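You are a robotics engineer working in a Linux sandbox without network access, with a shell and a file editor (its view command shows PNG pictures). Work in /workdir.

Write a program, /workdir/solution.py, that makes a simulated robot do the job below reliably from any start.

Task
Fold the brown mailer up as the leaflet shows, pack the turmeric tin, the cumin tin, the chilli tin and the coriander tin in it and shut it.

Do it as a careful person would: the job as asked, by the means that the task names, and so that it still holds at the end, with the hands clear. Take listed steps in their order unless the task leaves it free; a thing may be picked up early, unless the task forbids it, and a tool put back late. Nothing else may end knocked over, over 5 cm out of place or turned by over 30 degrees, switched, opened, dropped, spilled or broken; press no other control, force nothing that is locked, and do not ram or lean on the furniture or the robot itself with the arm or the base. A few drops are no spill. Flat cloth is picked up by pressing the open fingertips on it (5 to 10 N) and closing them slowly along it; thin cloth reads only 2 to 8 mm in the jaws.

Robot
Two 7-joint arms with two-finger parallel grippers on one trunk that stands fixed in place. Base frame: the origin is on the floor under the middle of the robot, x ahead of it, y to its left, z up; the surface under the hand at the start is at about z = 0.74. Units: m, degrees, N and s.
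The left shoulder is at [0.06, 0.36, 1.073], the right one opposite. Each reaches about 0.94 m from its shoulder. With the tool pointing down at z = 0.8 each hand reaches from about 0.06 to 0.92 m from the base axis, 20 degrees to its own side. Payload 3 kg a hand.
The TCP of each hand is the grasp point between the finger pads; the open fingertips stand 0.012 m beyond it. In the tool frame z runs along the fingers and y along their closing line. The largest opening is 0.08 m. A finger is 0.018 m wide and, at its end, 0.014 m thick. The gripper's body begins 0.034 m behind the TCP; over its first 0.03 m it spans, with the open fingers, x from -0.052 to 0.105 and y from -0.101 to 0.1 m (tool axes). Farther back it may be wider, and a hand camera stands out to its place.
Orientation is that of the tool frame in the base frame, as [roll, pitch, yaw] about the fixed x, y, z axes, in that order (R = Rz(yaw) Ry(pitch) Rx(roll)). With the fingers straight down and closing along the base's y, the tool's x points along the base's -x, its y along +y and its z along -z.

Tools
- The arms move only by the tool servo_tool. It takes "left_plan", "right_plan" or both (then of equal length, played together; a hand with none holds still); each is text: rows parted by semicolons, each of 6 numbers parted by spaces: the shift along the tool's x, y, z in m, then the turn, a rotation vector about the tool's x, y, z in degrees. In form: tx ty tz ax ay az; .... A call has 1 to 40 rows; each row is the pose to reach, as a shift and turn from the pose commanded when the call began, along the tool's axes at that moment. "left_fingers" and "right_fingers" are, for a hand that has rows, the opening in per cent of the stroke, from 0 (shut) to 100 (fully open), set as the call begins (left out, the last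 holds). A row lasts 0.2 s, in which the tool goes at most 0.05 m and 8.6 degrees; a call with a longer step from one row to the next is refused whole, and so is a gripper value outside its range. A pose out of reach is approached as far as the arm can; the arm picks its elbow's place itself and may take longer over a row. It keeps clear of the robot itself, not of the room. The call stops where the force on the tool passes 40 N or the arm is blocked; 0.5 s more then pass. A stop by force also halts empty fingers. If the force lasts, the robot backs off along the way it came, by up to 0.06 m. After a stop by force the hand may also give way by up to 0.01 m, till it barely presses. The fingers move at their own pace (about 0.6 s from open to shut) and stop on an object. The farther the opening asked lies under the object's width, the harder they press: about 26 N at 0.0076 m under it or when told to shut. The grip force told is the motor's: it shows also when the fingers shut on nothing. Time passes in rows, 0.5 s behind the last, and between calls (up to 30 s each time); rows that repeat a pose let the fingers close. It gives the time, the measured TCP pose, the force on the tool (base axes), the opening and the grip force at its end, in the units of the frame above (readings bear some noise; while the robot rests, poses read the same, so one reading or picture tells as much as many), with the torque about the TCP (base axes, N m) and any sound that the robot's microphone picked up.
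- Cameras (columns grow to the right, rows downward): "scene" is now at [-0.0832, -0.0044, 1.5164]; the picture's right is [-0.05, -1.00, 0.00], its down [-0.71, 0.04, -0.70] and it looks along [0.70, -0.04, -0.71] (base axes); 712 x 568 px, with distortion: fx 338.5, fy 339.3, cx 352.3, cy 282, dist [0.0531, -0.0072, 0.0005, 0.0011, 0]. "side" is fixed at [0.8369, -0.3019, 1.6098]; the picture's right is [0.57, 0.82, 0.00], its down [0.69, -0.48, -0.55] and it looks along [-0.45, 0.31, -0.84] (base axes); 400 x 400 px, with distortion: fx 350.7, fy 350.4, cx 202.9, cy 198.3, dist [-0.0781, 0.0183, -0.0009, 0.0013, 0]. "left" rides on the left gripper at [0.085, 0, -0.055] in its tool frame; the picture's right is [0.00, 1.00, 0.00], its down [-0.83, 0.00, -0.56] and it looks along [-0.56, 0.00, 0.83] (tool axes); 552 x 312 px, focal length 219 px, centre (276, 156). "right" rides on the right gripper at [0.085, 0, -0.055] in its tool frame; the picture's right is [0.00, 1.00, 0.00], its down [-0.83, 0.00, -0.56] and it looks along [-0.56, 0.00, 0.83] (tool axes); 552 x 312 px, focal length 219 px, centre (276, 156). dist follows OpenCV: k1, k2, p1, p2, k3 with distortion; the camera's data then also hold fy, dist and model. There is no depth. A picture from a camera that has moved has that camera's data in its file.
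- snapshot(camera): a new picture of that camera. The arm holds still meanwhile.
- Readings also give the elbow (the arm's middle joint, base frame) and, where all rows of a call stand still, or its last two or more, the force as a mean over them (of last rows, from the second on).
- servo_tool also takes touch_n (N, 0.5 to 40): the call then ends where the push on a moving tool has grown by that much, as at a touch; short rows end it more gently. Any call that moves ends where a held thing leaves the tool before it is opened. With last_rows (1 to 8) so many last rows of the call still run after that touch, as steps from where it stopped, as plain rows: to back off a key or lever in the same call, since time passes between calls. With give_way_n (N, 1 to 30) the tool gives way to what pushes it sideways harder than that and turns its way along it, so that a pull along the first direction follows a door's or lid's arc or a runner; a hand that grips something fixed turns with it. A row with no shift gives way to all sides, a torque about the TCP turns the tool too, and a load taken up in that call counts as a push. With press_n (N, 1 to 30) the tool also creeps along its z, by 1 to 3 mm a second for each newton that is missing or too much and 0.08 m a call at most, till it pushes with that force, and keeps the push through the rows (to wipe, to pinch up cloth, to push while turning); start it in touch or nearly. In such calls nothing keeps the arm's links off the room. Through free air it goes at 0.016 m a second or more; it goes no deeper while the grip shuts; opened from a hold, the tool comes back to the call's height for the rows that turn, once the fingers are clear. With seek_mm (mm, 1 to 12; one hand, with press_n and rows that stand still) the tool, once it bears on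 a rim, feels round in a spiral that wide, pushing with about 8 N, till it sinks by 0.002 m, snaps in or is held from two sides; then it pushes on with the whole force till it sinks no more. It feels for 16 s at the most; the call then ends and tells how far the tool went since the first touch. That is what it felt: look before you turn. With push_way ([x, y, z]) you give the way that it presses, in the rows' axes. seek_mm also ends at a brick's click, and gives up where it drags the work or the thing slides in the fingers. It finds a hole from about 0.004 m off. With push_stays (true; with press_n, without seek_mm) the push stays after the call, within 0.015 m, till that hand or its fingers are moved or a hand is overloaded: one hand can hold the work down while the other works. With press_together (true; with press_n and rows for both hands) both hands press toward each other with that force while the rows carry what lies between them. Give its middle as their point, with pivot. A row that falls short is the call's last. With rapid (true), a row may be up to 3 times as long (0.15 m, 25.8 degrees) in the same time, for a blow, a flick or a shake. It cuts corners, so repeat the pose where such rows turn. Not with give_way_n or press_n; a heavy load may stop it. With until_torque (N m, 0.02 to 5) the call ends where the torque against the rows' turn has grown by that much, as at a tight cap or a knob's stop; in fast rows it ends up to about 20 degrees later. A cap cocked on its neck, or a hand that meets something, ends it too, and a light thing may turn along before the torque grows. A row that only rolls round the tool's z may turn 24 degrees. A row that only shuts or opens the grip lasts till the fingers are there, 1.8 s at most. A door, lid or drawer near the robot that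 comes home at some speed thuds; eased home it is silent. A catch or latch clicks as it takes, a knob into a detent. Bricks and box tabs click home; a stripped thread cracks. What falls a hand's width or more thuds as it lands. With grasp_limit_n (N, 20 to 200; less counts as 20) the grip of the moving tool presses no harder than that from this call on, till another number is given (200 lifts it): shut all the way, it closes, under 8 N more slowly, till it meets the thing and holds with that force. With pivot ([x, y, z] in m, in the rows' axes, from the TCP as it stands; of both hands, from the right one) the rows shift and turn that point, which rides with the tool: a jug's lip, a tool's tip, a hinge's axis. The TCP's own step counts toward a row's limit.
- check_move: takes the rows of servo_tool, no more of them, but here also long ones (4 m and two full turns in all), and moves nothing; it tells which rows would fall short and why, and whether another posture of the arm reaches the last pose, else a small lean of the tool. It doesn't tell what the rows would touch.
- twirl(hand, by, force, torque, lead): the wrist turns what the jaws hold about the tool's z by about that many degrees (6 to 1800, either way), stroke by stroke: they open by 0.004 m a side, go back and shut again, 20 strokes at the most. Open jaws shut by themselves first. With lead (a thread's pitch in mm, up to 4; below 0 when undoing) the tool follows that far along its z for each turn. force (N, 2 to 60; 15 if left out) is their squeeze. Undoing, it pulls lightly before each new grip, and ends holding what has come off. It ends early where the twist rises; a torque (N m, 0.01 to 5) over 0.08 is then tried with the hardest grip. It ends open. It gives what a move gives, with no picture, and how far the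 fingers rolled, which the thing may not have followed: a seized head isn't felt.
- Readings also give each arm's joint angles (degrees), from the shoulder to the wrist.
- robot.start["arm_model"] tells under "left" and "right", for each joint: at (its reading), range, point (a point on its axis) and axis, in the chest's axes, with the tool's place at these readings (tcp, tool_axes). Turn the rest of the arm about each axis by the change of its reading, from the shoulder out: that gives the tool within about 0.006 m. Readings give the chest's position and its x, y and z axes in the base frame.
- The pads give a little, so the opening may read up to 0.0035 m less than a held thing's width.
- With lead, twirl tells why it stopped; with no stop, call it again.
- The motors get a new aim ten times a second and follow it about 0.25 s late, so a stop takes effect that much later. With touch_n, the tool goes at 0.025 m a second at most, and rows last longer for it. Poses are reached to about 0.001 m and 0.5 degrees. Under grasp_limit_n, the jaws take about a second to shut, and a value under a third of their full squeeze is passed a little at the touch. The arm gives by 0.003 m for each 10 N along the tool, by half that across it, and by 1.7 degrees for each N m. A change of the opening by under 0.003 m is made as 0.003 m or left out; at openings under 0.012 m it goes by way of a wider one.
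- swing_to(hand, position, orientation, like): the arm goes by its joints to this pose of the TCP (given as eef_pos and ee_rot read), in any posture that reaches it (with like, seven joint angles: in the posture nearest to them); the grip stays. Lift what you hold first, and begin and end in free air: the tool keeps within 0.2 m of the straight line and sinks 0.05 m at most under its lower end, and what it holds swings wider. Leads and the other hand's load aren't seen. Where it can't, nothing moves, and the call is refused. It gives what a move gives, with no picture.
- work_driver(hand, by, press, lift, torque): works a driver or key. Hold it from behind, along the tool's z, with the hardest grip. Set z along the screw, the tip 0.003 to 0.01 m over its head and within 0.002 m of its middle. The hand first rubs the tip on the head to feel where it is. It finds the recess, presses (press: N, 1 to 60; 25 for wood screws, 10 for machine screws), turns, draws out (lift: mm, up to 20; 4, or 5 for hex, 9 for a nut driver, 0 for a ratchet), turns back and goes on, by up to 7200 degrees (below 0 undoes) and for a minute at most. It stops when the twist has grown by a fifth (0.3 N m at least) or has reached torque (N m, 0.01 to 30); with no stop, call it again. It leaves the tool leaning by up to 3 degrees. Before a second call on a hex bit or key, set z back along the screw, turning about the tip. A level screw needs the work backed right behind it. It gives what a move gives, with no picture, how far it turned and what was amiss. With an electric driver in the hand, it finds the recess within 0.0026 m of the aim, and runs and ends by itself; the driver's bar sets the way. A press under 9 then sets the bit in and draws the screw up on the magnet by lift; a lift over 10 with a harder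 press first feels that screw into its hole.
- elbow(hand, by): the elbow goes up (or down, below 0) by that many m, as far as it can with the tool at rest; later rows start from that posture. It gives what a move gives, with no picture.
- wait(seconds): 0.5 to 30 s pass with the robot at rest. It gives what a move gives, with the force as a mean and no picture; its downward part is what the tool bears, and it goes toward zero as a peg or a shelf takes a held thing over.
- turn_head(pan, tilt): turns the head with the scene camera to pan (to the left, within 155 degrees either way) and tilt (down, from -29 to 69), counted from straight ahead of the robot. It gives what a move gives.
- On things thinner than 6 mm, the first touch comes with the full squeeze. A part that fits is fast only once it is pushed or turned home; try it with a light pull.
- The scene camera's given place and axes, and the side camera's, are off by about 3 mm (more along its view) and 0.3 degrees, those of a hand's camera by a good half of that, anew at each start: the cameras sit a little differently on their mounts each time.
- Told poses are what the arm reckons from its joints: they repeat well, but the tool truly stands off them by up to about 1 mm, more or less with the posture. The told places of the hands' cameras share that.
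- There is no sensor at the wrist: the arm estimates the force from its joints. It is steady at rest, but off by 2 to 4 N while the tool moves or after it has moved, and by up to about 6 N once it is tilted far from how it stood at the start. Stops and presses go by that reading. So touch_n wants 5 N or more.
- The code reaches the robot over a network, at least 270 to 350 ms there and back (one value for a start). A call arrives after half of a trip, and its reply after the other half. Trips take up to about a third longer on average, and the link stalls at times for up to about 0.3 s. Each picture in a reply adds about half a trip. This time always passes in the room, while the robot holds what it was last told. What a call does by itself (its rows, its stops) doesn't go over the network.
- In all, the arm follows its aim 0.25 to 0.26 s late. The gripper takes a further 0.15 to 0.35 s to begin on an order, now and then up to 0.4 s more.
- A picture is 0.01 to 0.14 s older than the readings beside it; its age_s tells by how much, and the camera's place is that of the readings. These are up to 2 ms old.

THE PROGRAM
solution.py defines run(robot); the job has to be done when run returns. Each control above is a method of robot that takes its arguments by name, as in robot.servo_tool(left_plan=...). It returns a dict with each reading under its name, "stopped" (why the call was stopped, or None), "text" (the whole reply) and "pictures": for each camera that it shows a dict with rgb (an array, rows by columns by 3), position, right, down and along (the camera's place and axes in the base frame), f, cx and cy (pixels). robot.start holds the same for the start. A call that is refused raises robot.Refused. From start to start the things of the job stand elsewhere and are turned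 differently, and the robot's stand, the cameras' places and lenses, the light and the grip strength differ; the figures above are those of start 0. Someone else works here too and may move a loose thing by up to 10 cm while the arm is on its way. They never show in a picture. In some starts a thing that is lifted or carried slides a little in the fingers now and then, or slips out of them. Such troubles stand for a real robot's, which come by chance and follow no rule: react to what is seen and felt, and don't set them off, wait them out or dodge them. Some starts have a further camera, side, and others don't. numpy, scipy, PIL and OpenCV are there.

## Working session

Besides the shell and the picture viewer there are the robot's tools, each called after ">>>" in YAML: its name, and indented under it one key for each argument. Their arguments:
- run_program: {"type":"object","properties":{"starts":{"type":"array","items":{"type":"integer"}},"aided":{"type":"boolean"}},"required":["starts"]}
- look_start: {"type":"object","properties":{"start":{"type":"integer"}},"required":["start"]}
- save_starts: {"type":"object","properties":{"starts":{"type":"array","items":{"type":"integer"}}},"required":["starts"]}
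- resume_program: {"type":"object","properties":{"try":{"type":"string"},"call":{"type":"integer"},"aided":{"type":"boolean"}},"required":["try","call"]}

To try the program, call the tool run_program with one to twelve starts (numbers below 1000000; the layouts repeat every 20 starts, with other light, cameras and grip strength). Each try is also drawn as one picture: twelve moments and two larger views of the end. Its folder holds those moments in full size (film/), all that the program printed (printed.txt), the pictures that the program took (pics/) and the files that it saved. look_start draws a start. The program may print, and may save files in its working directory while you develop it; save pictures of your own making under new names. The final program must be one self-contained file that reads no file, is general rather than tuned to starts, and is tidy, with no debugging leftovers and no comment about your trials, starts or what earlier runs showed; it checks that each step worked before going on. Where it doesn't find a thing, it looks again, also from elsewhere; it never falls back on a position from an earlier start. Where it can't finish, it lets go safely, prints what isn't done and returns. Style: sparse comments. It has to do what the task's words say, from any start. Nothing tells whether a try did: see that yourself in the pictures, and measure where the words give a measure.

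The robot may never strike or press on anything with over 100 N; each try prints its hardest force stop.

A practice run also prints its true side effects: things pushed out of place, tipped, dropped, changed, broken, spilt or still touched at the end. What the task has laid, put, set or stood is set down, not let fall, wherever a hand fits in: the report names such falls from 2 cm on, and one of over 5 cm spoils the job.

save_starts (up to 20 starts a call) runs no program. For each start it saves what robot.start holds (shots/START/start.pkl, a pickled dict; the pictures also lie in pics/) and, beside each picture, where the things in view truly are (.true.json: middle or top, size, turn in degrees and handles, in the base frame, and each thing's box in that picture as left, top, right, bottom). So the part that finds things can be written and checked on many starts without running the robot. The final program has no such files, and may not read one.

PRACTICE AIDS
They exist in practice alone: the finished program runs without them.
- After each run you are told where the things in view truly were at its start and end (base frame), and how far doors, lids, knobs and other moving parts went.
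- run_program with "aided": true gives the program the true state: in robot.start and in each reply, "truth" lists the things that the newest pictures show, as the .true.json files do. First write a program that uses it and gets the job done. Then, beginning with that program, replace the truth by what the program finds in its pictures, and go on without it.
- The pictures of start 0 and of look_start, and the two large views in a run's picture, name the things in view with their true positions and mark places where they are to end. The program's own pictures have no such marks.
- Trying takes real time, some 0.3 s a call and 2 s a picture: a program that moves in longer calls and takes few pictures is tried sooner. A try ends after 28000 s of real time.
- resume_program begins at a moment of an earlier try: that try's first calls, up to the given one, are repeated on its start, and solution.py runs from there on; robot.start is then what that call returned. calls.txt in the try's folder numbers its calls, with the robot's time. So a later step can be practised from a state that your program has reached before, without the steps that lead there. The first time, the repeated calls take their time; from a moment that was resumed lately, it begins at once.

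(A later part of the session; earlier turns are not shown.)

```bash
cd /workdir && cat src/b_sight.py && sed -n 1,330p src/c_steps.py
```

```text
class Sight(Arms):
    """Keeps track of the mailer, the tins and the table."""

    def __init__(self, robot):
        super().__init__(robot)
        self.state = {**dict.fromkeys(PANELS, 0.0), 'x': 460, 'y': 0, 'yaw': 0}
        self.loose, self.usual = [], 0.4
        self.tins = {}

    def view(self, s=None):
        if s is None:
            return View('scene', self.snapshot('scene'))
        return View(NAME[s], self.snapshot(NAME[s]), self.width(s))

    def views(self):
        return [self.view(), self.view(L), self.view(R)]

    def accept(self, state):
        self.state, self.box = state, on_table(state['x'], state['y'], state['yaw'])

    def survey(self, vantages):
        """Finds the flat blank. Seen with the hands turned three ways, it also shows how the cameras sit."""
        seen, overview = [], [View('scene', self.robot.start['pictures']['scene']), self.view()]
        for vantage in 3 * vantages:
            self.move({s: self.at(s, *vantage[:3], yaw=vantage[3], frame=WORLD) for s in NAME}, grip={L: 0, R: 0})
            views = self.views()
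            state = fit(views, self.state)
            if not seen or support(views, state) < 0.7 * self.usual:
                state = search(views, self.state, 200, 60)
            if np.hypot(state['x'] - self.state['x'], state['y'] - self.state['y']) > 10:
                seen = []
            self.state, self.usual = state, support(views, state)
            seen += views * bool(self.usual > 0.15)
            if len(seen) == 3 * len(vantages):
                break
        else:
            raise Trouble('the mailer was not found')
        mounts = {(camera, i): (3 if i < 3 else 0.3) * share for i in range(6)
                  for camera, share in (('scene', 1), ('left', 0.55), ('right', 0.55))}
        state = {**state, **dict.fromkeys(mounts, 0.0)}
        self.accept(refine(seen, state, {**PLACE, **mounts}, (3, 3, 2.5, 2, 1.5, 1.2, 1, 0.9, 0.9, 0.9)))
        self.usual = support(seen, self.state)
        self.edge, self.foot, self.leaflet, self.wall = find_table(overview, self.state)
        if not 390 < self.foot - self.edge < 600:
            raise Trouble('the table and the leaflet were not made out')

    def look(self, expected=()):
        """Measures the mailer; expected gives the angles that the creases just worked should have."""
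        views, expected = self.views(), dict(expected)
        self.loose = [k for k in PANELS if k in self.loose or k in expected]
        guess = {**self.state, **expected, 'x': self.box[0, 3], 'y': self.box[1, 3], 'yaw': heading(self.box)}
        found = [fit(views, guess, self.loose, expected)]
        if support(views, found[0]) < 0.77 * self.usual:
            found += [fit(views, place, self.loose, self.loose) for place in (guess, search(views, guess, 120, 30))]
        state = max(found, key=lambda place: support(views, place))
        share = support(views, state) / self.usual
        if share < 0.6:
            raise Trouble('the mailer is not where it should be')
        self.usual *= (1 + share) / 2 if share > 0.77 else 1
        self.accept(state)
        return views

    def moved(self):
        before = self.box
        self.look()
        change = inv(before) @ self.box
        return norm(change[:2, 3]) > 6 or abs(heading(change)) > 3

    def spot_tins(self, views):
        labels = find_labels(views, self.state, (self.edge + 5, self.foot + 120), (self.wall + 25, 450))
        places = [p for p in labels if p[0] < self.foot - 10 or not self.leaflet[0] < p[1] < self.leaflet[1]][:4]
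        tints = np.reshape([tint(views, self.state, place) for place in places], (-1, 4))
        self.tins = {TINS[k]: places[i] for k, i in zip(*linear_sum_assignment(-tints.T))}
        return len(self.tins) == len(TINS)

    def tin_below(self, s, place):
        labels = find_labels([self.view(s)], self.state, *((c - 26, c + 26) for c in place))
        return next((p for p in labels if norm(p - place) < 15), None)

    def obstacles(self, but):
        """Points on the leaflet, what stands behind it, the room's wall, the mailer and all tins but one."""
        t, z = (g.ravel() for g in np.meshgrid(np.arange(-215, 216, 10), np.arange(0, 240, 14)))
        x, y = self.tins[but]
        points = [np.c_[self.foot + 0.4 * z, np.mean(self.leaflet) + t, TABLE + z],
                  np.c_[self.foot + 142 + 0.22 * z, y + t, TABLE + z],
                  np.c_[x + t, self.wall + 0 * t, TABLE + z], piece_points(self.state)[:, 0]]
        turn = np.arange(0, 360, 20)
        points += [np.c_[place + 20 * np.c_[cos(turn), sin(turn)], 0 * turn + TABLE + 26]
                   for name, place in self.tins.items() if name != but]
        points = np.concatenate(points)
        return points[(points[:, 2] > TABLE + 8) & (norm(points[:, :2] - [x, y], axis=1) < 330)]


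HINGE = np.array([54.3, 56.2])
LID = 104.5
SLOTS_FOR_TINS = ((25, 30), (-20, 30), (25, -30), (-20, -30))
HAND = np.array([[(-20, -101, -100), (20, 101, -34)], [(-52, -15, -78), (-20, 15, -42)],
                 [(20, -19, -95), (112, 19, -46)], [(-44, -44, -230), (44, 44, -100)]])


def ray(angle):
    """In (u, z): the way of a panel that has turned this far from upright toward the front."""
    return np.array([-sin(angle), cos(angle)])


def face(angle):
    """In (u, z): the normal of that panel's outer face."""
    return np.array([cos(angle), sin(angle)])


def clearance(pose, width, points):
    """The least gap between the hand and the points."""
    fingers = [[(-9, y - 7, -34), (9, y + 7, TIP)] for y in (-width / 2 - 7, width / 2 + 7)]
    low, high = np.r_[HAND, fingers].transpose(1, 0, 2)
    local = ((points - pose[:3, 3]) @ pose[:3, :3])[:, None]
    beyond = np.maximum(low - local, local - high)
    return (norm(np.maximum(beyond, 0), axis=2) + np.minimum(beyond.max(2), 0)).min()


class Job(Sight):
    """The steps of the job. s is the hand at work and -s the other one."""

    def __init__(self, robot):
        super().__init__(robot)
        self.grasp, self.locked, self.left_posture = None, [], ELBOW_OUT

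    def aside(self, s, yaw=45, height=130):
        self.go(s, self.over(s, self.at(s, 520, 270, height, yaw=yaw, frame=WORLD), height), 200)

    def rest(self, s):
        goal = self.at(s, 520, 280, 150, yaw=45, frame=WORLD)
        if not np.allclose(goal, self.aim[s], atol=0.01):
            self.go(s, [self.over(s, goal, 110)[0], goal], 220, turn=42)
        self.settle(s, self.left_posture if s == L else ELBOW_UP)

    def rest_both(self):
        for s in NAME:
            self.rest(s)

    def press(self, s, u, v, cross, grip, **lean):
        """Holds a flat panel down."""
        self.go(s, self.over(s, self.at(s, u, v, 8, **lean), cross), 200, grip)
        self.go(s, self.at(s, u, v, 4, **lean), 10)
        self.go(s, self.at(s, u, v, -4, **lean), 3)

    # Tins

    def tin_pose(self, s, place, z, lean, yaw=0):
        return self.at(s, 0, 0, z, back=lean, frame=on_table(*place, -s * yaw))

    def in_box(self, place):
        return (inv(self.box) @ [*place, TABLE, 1])[:2]

    def boxed(self, place):
        return self.state['left outer wall'] > 60 and (abs(self.in_box(place)) < [45, 78]).all()

    def parked(self, place):
        return 275 < abs(place[1]) < 410 and self.foot - 105 < place[0] < self.foot - 30

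    def find_tins(self):
        views = self.look()
        for x, y, yaw in ((440, 310, 10), (440, 200, 70), (460, 200, 120)):
            if self.spot_tins(views):
                break
            self.move({s: self.at(s, x, y, 240, yaw=yaw, frame=WORLD) for s in NAME})
            views += self.views()
        else:
            self.spot_tins(views)
        if len(views) > 3:
            self.rest_both()

    def plan_grab(self, s, name, leans):
        """The lean, the yaw, the opening and the way in that leave the hand the most room."""
        place, points = self.tins[name], self.obstacles(name)
        shoulder = np.array([60, s * 360, 1073])
        easy = np.interp(norm(place - shoulder[:2]), [300, 550], [8, -10])
        choices = sorted((abs(yaw - 20) / 40 + abs(lean - easy) / 6 + height / 50 - width / 5, lean, yaw, height, width)
                         for lean, yaw, height, width in product(leans, range(-90, 121, 15), (55, 100, 240), (62, 48)))
        best, plan = -8, None
        for cost, lean, yaw, height, width in choices:
            if 15 - cost <= best:
                break
            way = [self.tin_pose(s, p, z, lean, yaw) for p, z in (((520, s * 280), height), (place, height), (place, 50))]
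            grip = self.tin_pose(s, place, 15.4, lean, yaw)
            passed = [rigid(a[:3, 3] + t * (b - a)[:3, 3], a[:3, :3])
                      for a, b in zip(way, way[1:]) for t in (0.4, 0.6, 0.8, 0.9, 1)]
            room = min(15, *(clearance(pose, width, points) for pose in passed + [grip]))
            stretch = max(792, *(norm((pose @ [0, 0, -210, 1])[:3] - shoulder) for pose in (way[1], grip))) - 792
            if room > -3 and room - cost - 2 * stretch > best:
                best, plan = room - cost - 2 * stretch, (lean, yaw, width, way)
        if plan is None:
            raise Trouble(f'the hand has no room at the {name} tin')
        return plan

    def grab(self, name, leans):
        """Takes a tin and brings it out to the hand's own side. Gives the hand and its lean, or None."""
        s = L if self.tins[name][1] > 0 else R
        lean, yaw, width, way = self.plan_grab(s, name, leans)
        self.go(s, self.over(s, way[0], 150)[1:], 150, width)
        if self.tins[name][0] > self.foot or self.tins[name][1] < self.wall + 125:
            self.go(s, way[1:], 25, touch_n=14)
        else:
            self.go(s, way[1:], 110)
        place = self.tin_below(s, self.tins[name])
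        if place is not None:
            self.go(s, self.tin_pose(s, place, 36, lean, yaw), 40)
            if self.go(s, self.tin_pose(s, place, 18 if self.boxed(place) else 15.4, lean, yaw), 18, soft=True):
                self.jaws(s, 0)
                if not 22 < self.width(s) < 44:
                    self.jaws(s, width)
                elif self.go(s, way[::-1], 110, soft=True):
                    return s, lean
        self.drop_out(s, way[1])

    def drop_out(self, s, above):
        """Withdraws a hand whose tin has gone; if it still has the tin, it sets it down first."""
        if 22 < self.width(s) < 42:
            self.go(s, raised(self.aim[s], 14 - self.tip_height(s)), 12, soft=True, touch_n=8)
            self.jaws(s, 46)
        self.go(s, raised(self.aim[s], max(30, (above - self.aim[s])[2, 3])), 80)
        self.rest(s)

    def set_down(self, s, way, pose):
        """Carries a tin along the way and lowers it till it stands."""
        if not (self.go(s, way, 110, soft=True) and self.width(s) > 22):
            return False
        self.go(s, raised(pose, -0.5), 10, soft=True, touch_n=8)
        if (self.aim[s] - pose)[2, 3] > 14:
            return False
        self.jaws(s, 45, 3)
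        return True

    def park(self, name):
        """Sets a tin in a far corner, clear of the blank and the hands."""
        held = self.grab(name, (8, 0, -10, -20))
        if not held:
            return
        s, lean = held
        others = [p for k, p in self.tins.items() if k != name]
        spots = [np.array([self.foot - x, s * y]) for x in (60, 90) for y in range(290, 400, 10)]
        spot = max(spots, key=lambda q: min([norm(q - p) for p in others] + [78]))
        above = self.tin_pose(s, spot, 55, lean)
        way = [self.tin_pose(s, (self.foot - 160, s * 300), 55, lean), above, raised(above, -12)]
        if self.set_down(s, way, self.tin_pose(s, spot, 15.4, lean)):
            self.go(s, above, 80)
        self.drop_out(s, above)

    def park_tins(self):
        for _ in range(10):
            self.find_tins()
            todo = [k for k, p in self.tins.items() if not self.parked(p)]
            if not todo:
                return
            self.park(max(todo, key=lambda k: self.tins[k][0]))
        raise Trouble('the tins could not be moved aside')

    def pack(self, name, slot):
        held = self.grab(name, (-10,))
        if not held:
            return
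        s, rear = held[0], slot[0] > 0

        def at(u, z):
            return self.at(s, u, s * slot[1], z, back=-10)

        # The upright lid keeps the hand from the rear row, so those tins are pushed there.
        u = 5 if rear else slot[0]
        outside = self.at(s, -90, 210, 90, back=-10)
        placed = self.go(s, outside, 110, soft=True)
        if placed:
            self.look()
            placed = self.set_down(s, [at(-45, 90), at(-15, 85), at(min(u, -15), 52), at(u, 43)], at(u, 18))
        if placed and rear:
            self.go(s, [at(u, 36), at(-28, 36)], 40)
            self.jaws(s, 0)
            if self.go(s, at(-28, 19), 18, soft=True):
                self.go(s, at(-4, 19), 25, soft=True)
        if self.boxed(self.aim[s][:2, 3]):
            self.go(s, [raised(self.aim[s], 15), at(-15, 52), at(-25, 90), outside], 110)
        self.drop_out(s, outside)

    def pack_tins(self):
        for _ in range(14):
            self.find_tins()
            todo, free = dict(self.tins), list(SLOTS_FOR_TINS)
            for slot in SLOTS_FOR_TINS:
                there = [k for k, p in todo.items() if norm(self.in_box(p) - slot) < 14]
                if there and (25, slot[1]) not in set(free) - {slot}:
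                    del todo[there[0]]
                    free.remove(slot)
            if not todo or all(map(self.boxed, self.tins.values())) and len(free) < 2:
                return
            name = max(todo, key=lambda k: self.boxed(todo[k]))
            if self.parked(todo[name]) or self.boxed(todo[name]):
                self.pack(name, free[0])
            else:
                self.park(name)

    # Front wall

    def drag_to_edge(self):
        """Slides the blank till its front wall overhangs the table."""
        goal = on_table(self.edge + 88.5, 60, -3)
        for _ in range(10):
            start = self.box
            change = inv(start) @ goal
            x, y = (goal - start)[:2, 3]
            if abs(x) < 6 and abs(y) < 20 and abs(heading(change)) < 3:
                return
            travel = {s: (change @ [0, s * 122, 0, 1])[:2] - [0, s * 122] for s in NAME}
            # The card follows only three quarters of the fingers' way.
            share = min(1, 70 / max(map(norm, travel.values()))) / 0.74
            spots = {s: [0, s * 122] - 0.13 * share * travel[s] for s in NAME}

            def at(s, z, done=0):
                frame = start @ rigid(change[:3, 3] * done, rot('z', heading(change) * done))
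                return self.at(s, spots[s][0], s * spots[s][1], z, yaw=80, frame=frame)

            self.move({s: self.over(s, at(s, 60), 70) for s in NAME}, 200, grip={L: 0, R: 0})
            if self.moved():
                continue
            self.move({s: at(s, 9) for s in NAME}, 80)
            self.move({s: at(s, 4) for s in NAME}, 10)
            self.move({s: at(s, 0) for s in NAME}, 3)
            self.move({s: [at(s, 0, t) for t in np.linspace(0, share, 5)[1:]] for s in NAME}, 35)
            self.move({s: raised(self.aim[s], 70) for s in NAME})
            self.look()
        raise Trouble('the blank could not be slid to the edge')

    def raise_front(self):
        def ramp(u, z, lean=30):
            return self.at(R, u, 68, z, back=-lean, yaw=180, tip=(9, 0))

        def arc(a, r, du=0, dz=0):
            return ramp(-54 - r * cos(a) - HALF * sin(a) + du, HALF + r * sin(a) - HALF * cos(a) + dz)

        self.drag_to_edge()
        self.aside(L, 130, 70)
        self.aside(R, 150, 100)
        self.go(R, [self.at(R, -60, 68, 80, yaw=180), ramp(-115, 30)], 200, 0)
        self.go(R, ramp(-110, -10), 60)
        self.press(L, 25, 55, 60, 80, back=22, yaw=180, tip=(9, 0))
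        self.go(R, ramp(-102, -10), 10)
        self.go(R, [arc(a, 54.5, 6.5 + min(a, 20) / 10, -10) for a in range(0, 51, 5)], 25)
        # Every crease is folded well past its place and held, since card springs back.
        self.go(R, [arc(a, 42) for a in range(62, 141, 6)], 40)
        self.go(R, [arc(145, 42), arc(151, 42)], 10)
        self.wait(25)
        self.go(R, [arc(a, 42) for a in range(139, 40, -12)] + [ramp(-115, 40), ramp(-115, 75, 10)], 80)
        self.aside(L, 90, 90)
        self.go(R, self.at(R, -20, 108, 120, yaw=150), 200)
        self.aside(R, 90)
        self.look({'front wall': 85, 'left front ear': -7, 'right front ear': -7})
        self.rest_both()

    def held(self, tilt=0, wall=90, dz=0):
        """The pose of the hand on the front wall, with the base tipped up about its rear crease."""
        s, v, out = self.grasp
        crease = rigid([54 - 108 * cos(tilt), 0, HALF + 108 * sin(tilt) + dz], rot('y', wall + tilt - 90))
        return self.at(s, 0, v, 36.7, out=out, yaw=90, frame=self.held_frame @ crease)

    def take_front(self, s, v=60, out=12):
        self.grasp, self.held_frame = (s, v, out), self.box
        self.slack = self.state['front wall']
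        goal = self.held(wall=self.slack + 1)
        near = self.shifted(s, u=-10, pose=goal)
        self.go(s, self.over(s, self.shifted(s, u=-35, z=40, pose=near), 90)[:2] + [raised(near, 40)], 150, 40)
        if self.moved():
            raise Trouble('the mailer has been moved')
        self.go(s, near, 80)
        self.go(s, goal, 40, 22)
        self.jaws(s, 0)
        if not 1.5 < self.width(s) < 5:
            raise Trouble('the front wall is not in the jaws')
        self.go(s, self.held(dz=0.3), turn=20)
        self.state['front wall'] = 90

    def carry(self, x, y):
        self.box, self.held_frame = on_table(x, y), on_table(x, y) @ inv(self.box) @ self.held_frame
        self.go(self.grasp[0], self.held(dz=0.5), 60, turn=25)
        self.look()
        if self.width(self.grasp[0]) < 1.5 or norm(self.box[:2, 3] - [x, y]) > 12:
            raise Trouble('the front wall has slipped in the jaws')

    def let_go(self):
        s = self.grasp[0]
        self.go(s, self.held(wall=88, dz=0.3), turn=25)
        self.go(s, self.shifted(s, u=-8), 15, 36)
        self.go(s, [self.shifted(s, z=45), self.shifted(s, u=-35, z=50)])
        self.grasp, self.state['front wall'] = None, self.slack

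    def hold_front(self, s):
        if self.grasp and self.grasp[0] == s:
            return
        if self.grasp:
            self.let_go()
        self.rest_both()
        self.look()
        self.take_front(s)
        self.carry(min(500, self.foot - 192), 0)

    # Back wall

    def bend_back(self):
        """Tips the base up against the pinned back wall, so that the lid then stands off the table."""
        self.aside(L, 150, 90)
        self.press(L, 70, 62, 60, 0, back=15, out=10, yaw=180, tip=(9, 14))
        self.go(R, [self.held(a, max(84, 90 - a)) for a in range(5, 55, 5)], 50)
        self.wait(10)
        self.go(R, [self.held(a, 86) for a in range(49, 29, -5)], 50)
        self.go(L, [self.shifted(L, z=40), self.shifted(L, 20, 140, 100)], 120)
        self.go(R, [self.held(a, max(86, 90 - a)) for a in range(25, -1, -5)], 50)

    def push_back(self):
        def behind(a, du=0):
            lean = np.interp(a, [25, 55], [12, 0])
            if a < 90:
                u, z = 54 + 208.5 * cos(a) + HALF - 20.5 * sin(lean), 208.5 * sin(a) - 20.5 * cos(lean)
            else:
                u, z = 54 + 188 * cos(a) + HALF * sin(a), HALF + 188 * sin(a) - HALF * cos(a)
            return self.at(R, u + du, 30, z, back=lean, tip=(9, 0))
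```

```bash
cd /workdir && sed -n 330,700p src/c_steps.py
```

```text
            return self.at(R, u + du, 30, z, back=lean, tip=(9, 0))

        start = behind(14, 7)
        self.go(R, [self.at(R, 100, 150, 190, yaw=45), self.at(R, 268, 30, 160)], 200)
        self.go(R, [self.shifted(R, 6, 0, 40, start), start], 100, 0)
        self.go(R, [behind(a, -1) for a in range(14, 50, 4)], 40)
        self.go(R, [behind(a) for a in (*range(52, 93, 4), *range(100, 149, 4))], 80)
        self.wait(30)
        self.go(R, [behind(a) for a in range(140, 75, -8)], 120)
        self.go(R, [self.at(R, 125, 30, 190), self.at(R, 100, 250, 230, yaw=45)], 200)

    def raise_back(self):
        self.take_front(R, 65, 0)
        if self.state['back wall'] < 15:
            self.carry(min(500, self.foot - 275), -40)
            self.bend_back()
            self.look({'back wall': 22})
        x = np.clip(self.foot - 345, 342, 465)
        self.carry(x, np.interp(x, [342, 465], [-15, -70]))
        self.press(L, 0, 194, 70, 50, yaw=90)
        self.let_go()
        for _ in range(2):
            self.push_back()
            self.look({'back wall': 80, 'lid': 3})
            if self.state['back wall'] > 60:
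                break
        self.go(L, self.shifted(L, z=90))

    # Ears

    def touching(self, s, point, normal, **lean):
        """The pose in which the shut fingertips touch a panel at a point of its mid-plane."""
        axes = self.at(s, 0, 0, 0, frame=WORLD, **lean)[:3, :3]
        x, y, _ = abs(axes.T @ (normal * [1, s, 1]))
        return self.at(s, *(point + normal * (9 * x + 14 * y + HALF)), **lean)

    def on_ear(self, s, end, a, wall, reach, z, **lean):
        turn = rot('y', end * (90 - wall))
        point = [54 * end, 0, HALF] + turn @ [-end * reach * sin(a), 89 + reach * cos(a), z]
        return self.touching(s, point, turn @ [end * cos(a), sin(a), 0], **lean)

    def fold_front_ear(self, s):
        def at(a):
            return self.on_ear(s, -1, a, 90, 32, 30, out=12, yaw=-20)

        self.go(s, self.over(s, at(-26), 90), 200, 0)
        self.go(s, [at(a) for a in range(-10, 161, 10)], 50, hold=5)
        self.go(s, [at(135), raised(at(135), 60)], 100)

    def fold_back_ear(self, s):
        def at(a):
            out, back, yaw, z, reach, wall = (np.interp(a, (-14, 10, 45, 85, 125), row) for row in (
                (44, 44, 43, 28, 28), (5, 2, -6, -12, -11), (60, 62, 76, 70, 48),
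                (33, 32, 30, 33, 27), (44, 44, 44, 44, 37), (79, 81, 83, 81, 77)))
            return self.on_ear(s, 1, a, wall, reach, z, out=out, back=back, yaw=yaw)

        # Leaning back, the holding hand props the lid.
        self.go(-s, self.held(wall=99), turn=20)
        self.go(s, [self.shifted(s, 0, 45, 30, at(-14)), at(-14)], 120, 0)
        self.go(s, [at(a) for a in range(-5, 126, 10)], 50)
        self.wait(10)
        self.go(s, [at(105), at(90), self.shifted(s, 0, 60, 30, at(90))], 100)
        self.go(-s, self.held(), turn=20)
        self.go(s, self.shifted(s, v=60, z=60))

    def fold_ear(self, s, end):
        self.hold_front(-s)
        if end == 'front':
            self.fold_front_ear(s)
        else:
            self.fold_back_ear(s)
        self.rest(s)
        self.look({f'{NAME[s]} {end} ear': 86 if end == 'front' else 74})

    # Side walls

    @staticmethod
    def curl(a, reach):
        """(v, z) on the inner wall, rolled this far over the top of the upright outer wall."""
        return (93 - 6 * sin(a / 2) - reach * sin(a) + HALF * cos(a),
                56.3 + 6 * cos(a / 2) + reach * cos(a) + HALF * sin(a))

    def squeeze_side(self, s, stages):
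        for a, out in stages:
            v, z = self.curl(a, 38)
            width = (96 - v) / cos(out)
            self.go(s, self.at(s, -8, v, max(z, 22), out=out, tip=(0, -width / 2)), 40, width)

    def roll_side(self, s):
        def under(v, z):
            return self.at(s, -34, v, z, out=30, yaw=90, tip=(-9, 0))

        def arc(a):
            yaw, r = np.interp(a, [45, 75], [90, 45]), np.interp(a, [10, 50], [105, 94])
            v, z = 93 + r * cos(a) + HALF * sin(a), HALF + r * sin(a) - HALF * cos(a)
            edge = 9 * sin(yaw) + 14 * cos(yaw)
            return self.at(s, -34, v + edge * cos(30), z - edge * sin(30), out=30, yaw=yaw)

        def inner_finger(v, z, offset, out=25):
            return self.at(s, -8, v, z, out=out, tip=(0, -offset))

        def tipped(share):
            return self.held(22 * share, 90 - 2.75 * share)

        # Tipping the box lifts the flat side, and lowering it lays the side on a finger.
        self.go(s, self.over(s, under(225, 25), 100), 200, 0)
        self.go(-s, [tipped(t) for t in (0.2, 0.4, 0.6, 0.8, 1)], 50)
        self.go(s, [under(222, 13), under(201, 13)], 40)
        shares = 0.8, 0.6, 0.4, 0.2, 0
        self.move({-s: [tipped(t) for t in shares], s: [under(198 + 3 * t, 16 - 3 * t) for t in shares]}, 50)
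        self.go(-s, self.held(dz=-3), 10)
        self.go(s, [arc(a) for a in range(10, 81, 5)], 40)
        self.go(s, inner_finger(98, 86, 14), 40, turn=30)
        self.go(s, inner_finger(*self.curl(35, 42), 50), 20, 72, hold=3)
        self.go(s, [inner_finger(*self.curl(60, 42), 50), inner_finger(*self.curl(80, 36), 36)], 40)
        self.go(s, inner_finger(*self.curl(90, 38), 29, 20), 40, 58)
        self.squeeze_side(s, ((100, 16), (115, 10)))

    def on_lid(self, s, a):
        return self.at(s, 69.3 + 180 * cos(a), 60, 180 * sin(a), out=12, yaw=90)

    def prop_lid(self, s):
        """Leaves the front wall and pushes the back wall upright, so that its ear lies low."""
        self.jaws(s, 30, 2)
        self.grasp = None
        self.go(s, [self.shifted(s, z=45)] + [self.at(s, u, v, 235, out=12, yaw=90)
                                              for u, v in ((-54, 70), (150, 60))], 200)
        self.go(s, self.at(s, 145, 60, 175, out=12, yaw=90), 120, 0)
        self.go(s, [self.on_lid(s, a) for a in np.linspace(70, 96, 6)], 50)

    def leave_lid(self, s):
        self.go(s, [self.on_lid(s, 75), self.at(s, 140, 200, 200, out=12, yaw=90)], 120)

    def lock_side(self, s):
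        """Pinches the double wall, then presses its top with the palm till the tabs click."""
        def at(z, roll=0):
            return self.at(s, -8, 90.5 + 20 * sin(roll), z, out=-roll)

        def rock(depths, done):
            for depth in depths:
                z = (self.tip_height(s) if self.width(s) < 10 else min(self.tip_height(s), 13.5)) - depth
                self.go(s, [at(z, roll) for roll in (0, 3, 0.5, 2.5)], 10, turn=6, soft=True)
                if done():
                    return True
            self.go(s, at(self.tip_height(s)), 10)
            return False

        def clicked():
            return self.clicks > 0

        self.squeeze_side(s, ((130, 3), (145, 0), (160, 0)))
        self.clicks = 0
        for _ in range(6):
            self.go(s, at(19), 20)
            for _ in range(6):
                self.jaws(s, 0, 5)
                if self.width(s) < 10.5 or clicked():
                    break
                self.go(s, [at(21, -3), at(21, 3), at(19)], 10, turn=10)
                if self.width(s) < 10.5 or clicked():
                    break
                self.jaws(s, self.width(s) + 4, 2)
            if self.width(s) < 10.5:
                rock([7, 9, 10], lambda: clicked() or self.tip_height(s) < 15)
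                self.go(s, at(self.tip_height(s) + 0.5), 10)
            if clicked():
                break
            self.jaws(s, 13.8, 3)
            self.jaws(s, 10.3, 8)
            rock([7, 10, 12, 12, 13, 13], lambda: clicked() or self.width(s) > 11.6)
            if clicked():
                break
            self.go(s, at(self.tip_height(s)), 10)
            self.jaws(s, 16, 3)
        self.go(s, at(self.tip_height(s)), 10)
        self.jaws(s, 16)
        home = rock([8, 11, 12.5], lambda: self.tip_height(s) < 11.6)
        self.go(s, at(21), 40, 30, hold=4)
        self.go(s, self.shifted(s, z=70))
        return home or clicked()

    def fold_side(self, s):
        self.hold_front(-s)
        self.roll_side(s)
        if self.locked:
            self.let_go()
            self.rest(-s)
        else:
            self.prop_lid(-s)
        home = self.lock_side(s)
        if not self.locked:
            self.leave_lid(-s)
        self.rest_both()
        square = {f'{NAME[s]} {part}': angle for part, angle in (
            ('front ear', 89.5), ('back ear', 89.5), ('outer wall', 89.5), ('wall top', 91), ('inner wall', 89))}
        square.update({'front wall': 89.5, 'back wall': 90.5})
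        self.state.update(square)
        self.look({f'{NAME[s]} outer wall': 89.5})
        if home and self.state[f'{NAME[s]} outer wall'] > 80:
            self.locked.append(s)
            self.state.update(square)
            self.loose = [k for k in self.loose if k not in square]

    # Wings, tuck flap and lid

    def on_wing(self, s, a, offset):
        u, v = HINGE[0] - 1 - 34 * sin(a) + HALF * cos(a), 82.2 + 34 * cos(a) + HALF * sin(a)
        return self.at(s, u, v, 122, out=75, yaw=90, tip=(0, -offset))

    def take_tuck(self, s):
        def at(z):
            return self.at(s, HINGE[0] - 1, -25, z, yaw=90)

        self.go(s, [self.at(s, 0, 200, 225, yaw=80), at(225)], 200, 70)
        if self.moved():
            raise Trouble('the mailer has been moved')
        self.go(s, at(188), 60)
        self.jaws(s, 0, 5)
        if not 1.5 < self.width(s) < 5:
            raise Trouble('the tuck flap is not in the jaws')

    def fold_wing(self, s):
        """Rolls the wing onto the lid, with the rear finger behind the lid."""
        start = self.on_wing(s, -20, 44)
        self.go(s, [self.at(s, 20, 270, 150, out=35, yaw=80), self.shifted(s, 0, 50, 15, start), start], 150, 60)
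        self.go(s, [self.on_wing(s, a, 44) for a in range(0, 61, 15)]
                + [self.on_wing(s, a, 30) for a in (85, 100, 115)], 50)
        for a in (130, 145, 160):
            width = 34 * sin(a) + 4.5
            self.go(s, self.on_wing(s, a, width / 2), 40, width, hold=1)

    def leave_wing(self, s):
        self.go(s, self.on_wing(s, 135, 25), 40, 50)
        self.go(s, [self.on_wing(s, 110, 25), self.on_wing(s, 80, 25), self.at(s, 30, 190, 135, out=70, yaw=90),
                    self.at(s, 20, 270, 170, out=20, yaw=60)], 120)

    def crease_tuck(self, s):
        def at(a, offset, reach):
            u, z = HINGE + [-1, LID] + reach * ray(a) + HALF * face(a)
            return self.at(s, u, -25, z, yaw=90, tip=(0, offset))

        self.jaws(s, 80, 3)
        self.go(s, [at(a, 40, 35) for a in range(0, 91, 15)] + [at(a, 54, 32) for a in (95, 106, 118)], 45)
        self.go(s, [at(85, 54, 32), raised(at(118, 54, 32), 70)], 100)

    def fold_flaps(self, s, tuck):
        """Folds a wing while the other hand holds the tuck flap, and then that flap if asked."""
        self.take_tuck(-s)
        self.fold_wing(s)
        expected = {NAME[s] + ' lid wing': 90}
        if tuck:
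            self.go(s, self.at(s, HINGE[0] - 2.3, 52, 122, out=75, yaw=90), 20, 0, hold=5)
            if not 4.5 < self.width(s) < 16:
                raise Trouble('the wing is not in the jaws')
            self.crease_tuck(-s)
            self.rest(-s)
            expected = {NAME[s] + ' lid wing': 100, 'tuck flap': 54}
        self.leave_wing(s)
        if not tuck:
            self.jaws(-s, 40, 3)
            self.go(-s, raised(self.aim[-s], 45), 100)
            self.go(-s, self.at(-s, 0, 200, 225, yaw=80), 200)
        self.rest_both()
        self.look(expected)

    def pin_box(self, s):
        def at(z, v=97):
            return self.at(s, -10, v, z, out=35, yaw=90)

        self.go(s, [at(120, 190), at(64)], 150, 50)
        self.go(s, at(59), 10)
        self.go(s, at(49), 4)

    def shut_lid(self, s, gap=43.5, tuck=112):
        """Straddles the tuck's crease: the front finger bends the tuck in as the rear one drives the lid."""
        def on_top(a, reach, back):
            u, z = HINGE + reach * ray(a) + HALF * face(a)
            return self.at(s, u, -15, z, back=back, out=8, yaw=90, tip=(9, gap / 2))

        def straddle(a):
            back = np.interp(a, [0, 50, 72], [25, 0, -12])
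            front = HALF * face(a) + gap * np.array([-cos(back), sin(back)]) - LID * ray(a)
            return on_top(a, (HALF - front @ face(a + tuck)) / (ray(a) @ face(a + tuck)), back)

        first = np.clip(self.state['lid'] - 3, 0, 55)
        start = straddle(first)
        way = [self.shifted(s, u, 0, z, start) for u, z in np.outer([75, 48, 25], ray(first / 2 - 5))]
        self.go(s, [self.at(s, 0, 200, 235, yaw=80), *way[:2]], 150, gap)
        self.go(s, way[2:] + [straddle(a) for a in np.linspace(first, 72, 19)], 30)
        self.go(s, [on_top(73, 70, -5), on_top(75, 82, -5)], 20, gap + 6)
        self.go(s, [on_top(a, 82, -5) for a in (82, 87, 91.5)], 15)
        self.wait(20)
        self.go(s, raised(self.aim[s], 20), 15)
        self.go(s, raised(self.aim[s], 60))

    def shut(self):
        self.pin_box(R)
        self.shut_lid(L)
        self.go(R, self.shifted(R, v=30, z=50))
        self.rest_both()
        self.wait(5)
        self.state['tuck flap'] = 88
        self.look({'lid': 90})
        if self.state['lid'] < 75:
            self.look({'tuck flap': 55})

    # The whole job

    def withdraw(self):
        """Lets go and takes both hands away."""
        self.aim, self.grasp = {s: self.pose(s) for s in NAME}, None
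        for s in NAME:
            self.go(s, self.aim[s], grip=min(80, self.width(s) + 20), hold=3, soft=True)
            clear = self.aim[s] @ rigid([0, 0, -45])
            self.go(s, [clear, raised(clear, max(0, TABLE + 240 - clear[2, 3]))], 60, soft=True)
            self.go(s, self.at(s, 450, 280, 240, yaw=45, frame=WORLD), soft=True)
        self.rest_both()

    def achieve(self, what, done, action, *arguments):
        """Works at one step till it is seen to be done, starting afresh after trouble."""
        for _ in range(3):
            if done():
                break
            try:
                action(*arguments)
            except Trouble as trouble:
                print(f'Starting again on {what}: {trouble}')
                self.withdraw()
                self.look({k: self.state[k] for k in self.loose})
        if not done():
            raise Trouble(what)

    def folded(self, name, least):
        return lambda: self.state[name] > least

    def work(self):
        self.rest_both()
        self.survey([(460, 200, 130, 50), (460, 200, 130, 130), (500, 200, 130, -20)])
        self.rest_both()
        self.find_tins()
        self.achieve('clearing the table', lambda: all(map(self.parked, self.tins.values())), self.park_tins)
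        self.achieve('the front wall', self.folded('front wall', 72), self.raise_front)
        self.achieve('the back wall', self.folded('back wall', 60), self.raise_back)
        for s, end in ((R, 'back'), (L, 'back'), (L, 'front'), (R, 'front')):
            ear = f'{NAME[s]} {end} ear'
            self.achieve('the ' + ear, self.folded(ear, 55), self.fold_ear, s, end)
        for s in (R, L):
            self.achieve(f'the {NAME[s]} side wall', lambda: s in self.locked, self.fold_side, s)
        self.left_posture = ELBOW_UP
        self.rest_both()
        self.achieve('packing the tins', lambda: sum(map(self.boxed, self.tins.values())) == 4, self.pack_tins)
        self.achieve('the left wing', self.folded('left lid wing', 70), self.fold_flaps, L, False)
        self.achieve('the right wing and the tuck flap', self.folded('tuck flap', 30), self.fold_flaps, R, True)
        self.achieve('shutting the lid', self.folded('lid', 84), self.shut)


def run(robot):
    job = Job(robot)
    try:
        job.work()
    except Trouble as trouble:
        print(f'Not done, with all that follows it: {trouble}')
        try:
            job.withdraw()
        except Trouble as blocked:
            print(f'The hands could not be taken away: {blocked}')
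```

```bash
cd /workdir; ls runs | tail -20; ls dev
```

```text
## ctx8
dev/b.py sight|final; dev/dry.py EDGE, dev/dry2.py (parking on all layouts) OK
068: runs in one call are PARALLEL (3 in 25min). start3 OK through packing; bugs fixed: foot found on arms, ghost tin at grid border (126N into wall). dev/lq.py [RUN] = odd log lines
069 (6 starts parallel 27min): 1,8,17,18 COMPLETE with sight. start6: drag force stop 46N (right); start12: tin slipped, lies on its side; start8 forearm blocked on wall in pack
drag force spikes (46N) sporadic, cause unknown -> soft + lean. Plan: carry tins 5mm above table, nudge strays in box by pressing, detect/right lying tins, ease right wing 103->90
062_start14
063_start14
064_start14
065_start14
066_start14
067_start12
067_start6
068_start17
068_start3
068_start8
069_start1
069_start12
069_start17
069_start18
069_start6
069_start8
070_start6
071_start6
072_start6
073_start6
b.py
b_truth_old.py
c_steps_067.py
card.py
d1.py
d2.py
data.py
dry.py
dry2.py
e1.py
ev.py
exp061.py
fitshape.py
grid.py
kin.py
last.sh
lg.sh
lib0.py
lq.py
mk.sh
pm.py
s1.py
s2.py
show.py
sol069.py
t1.py
t2.py
t3.py
t4.py
t5.py
util.py
v1.py
w1.py
```

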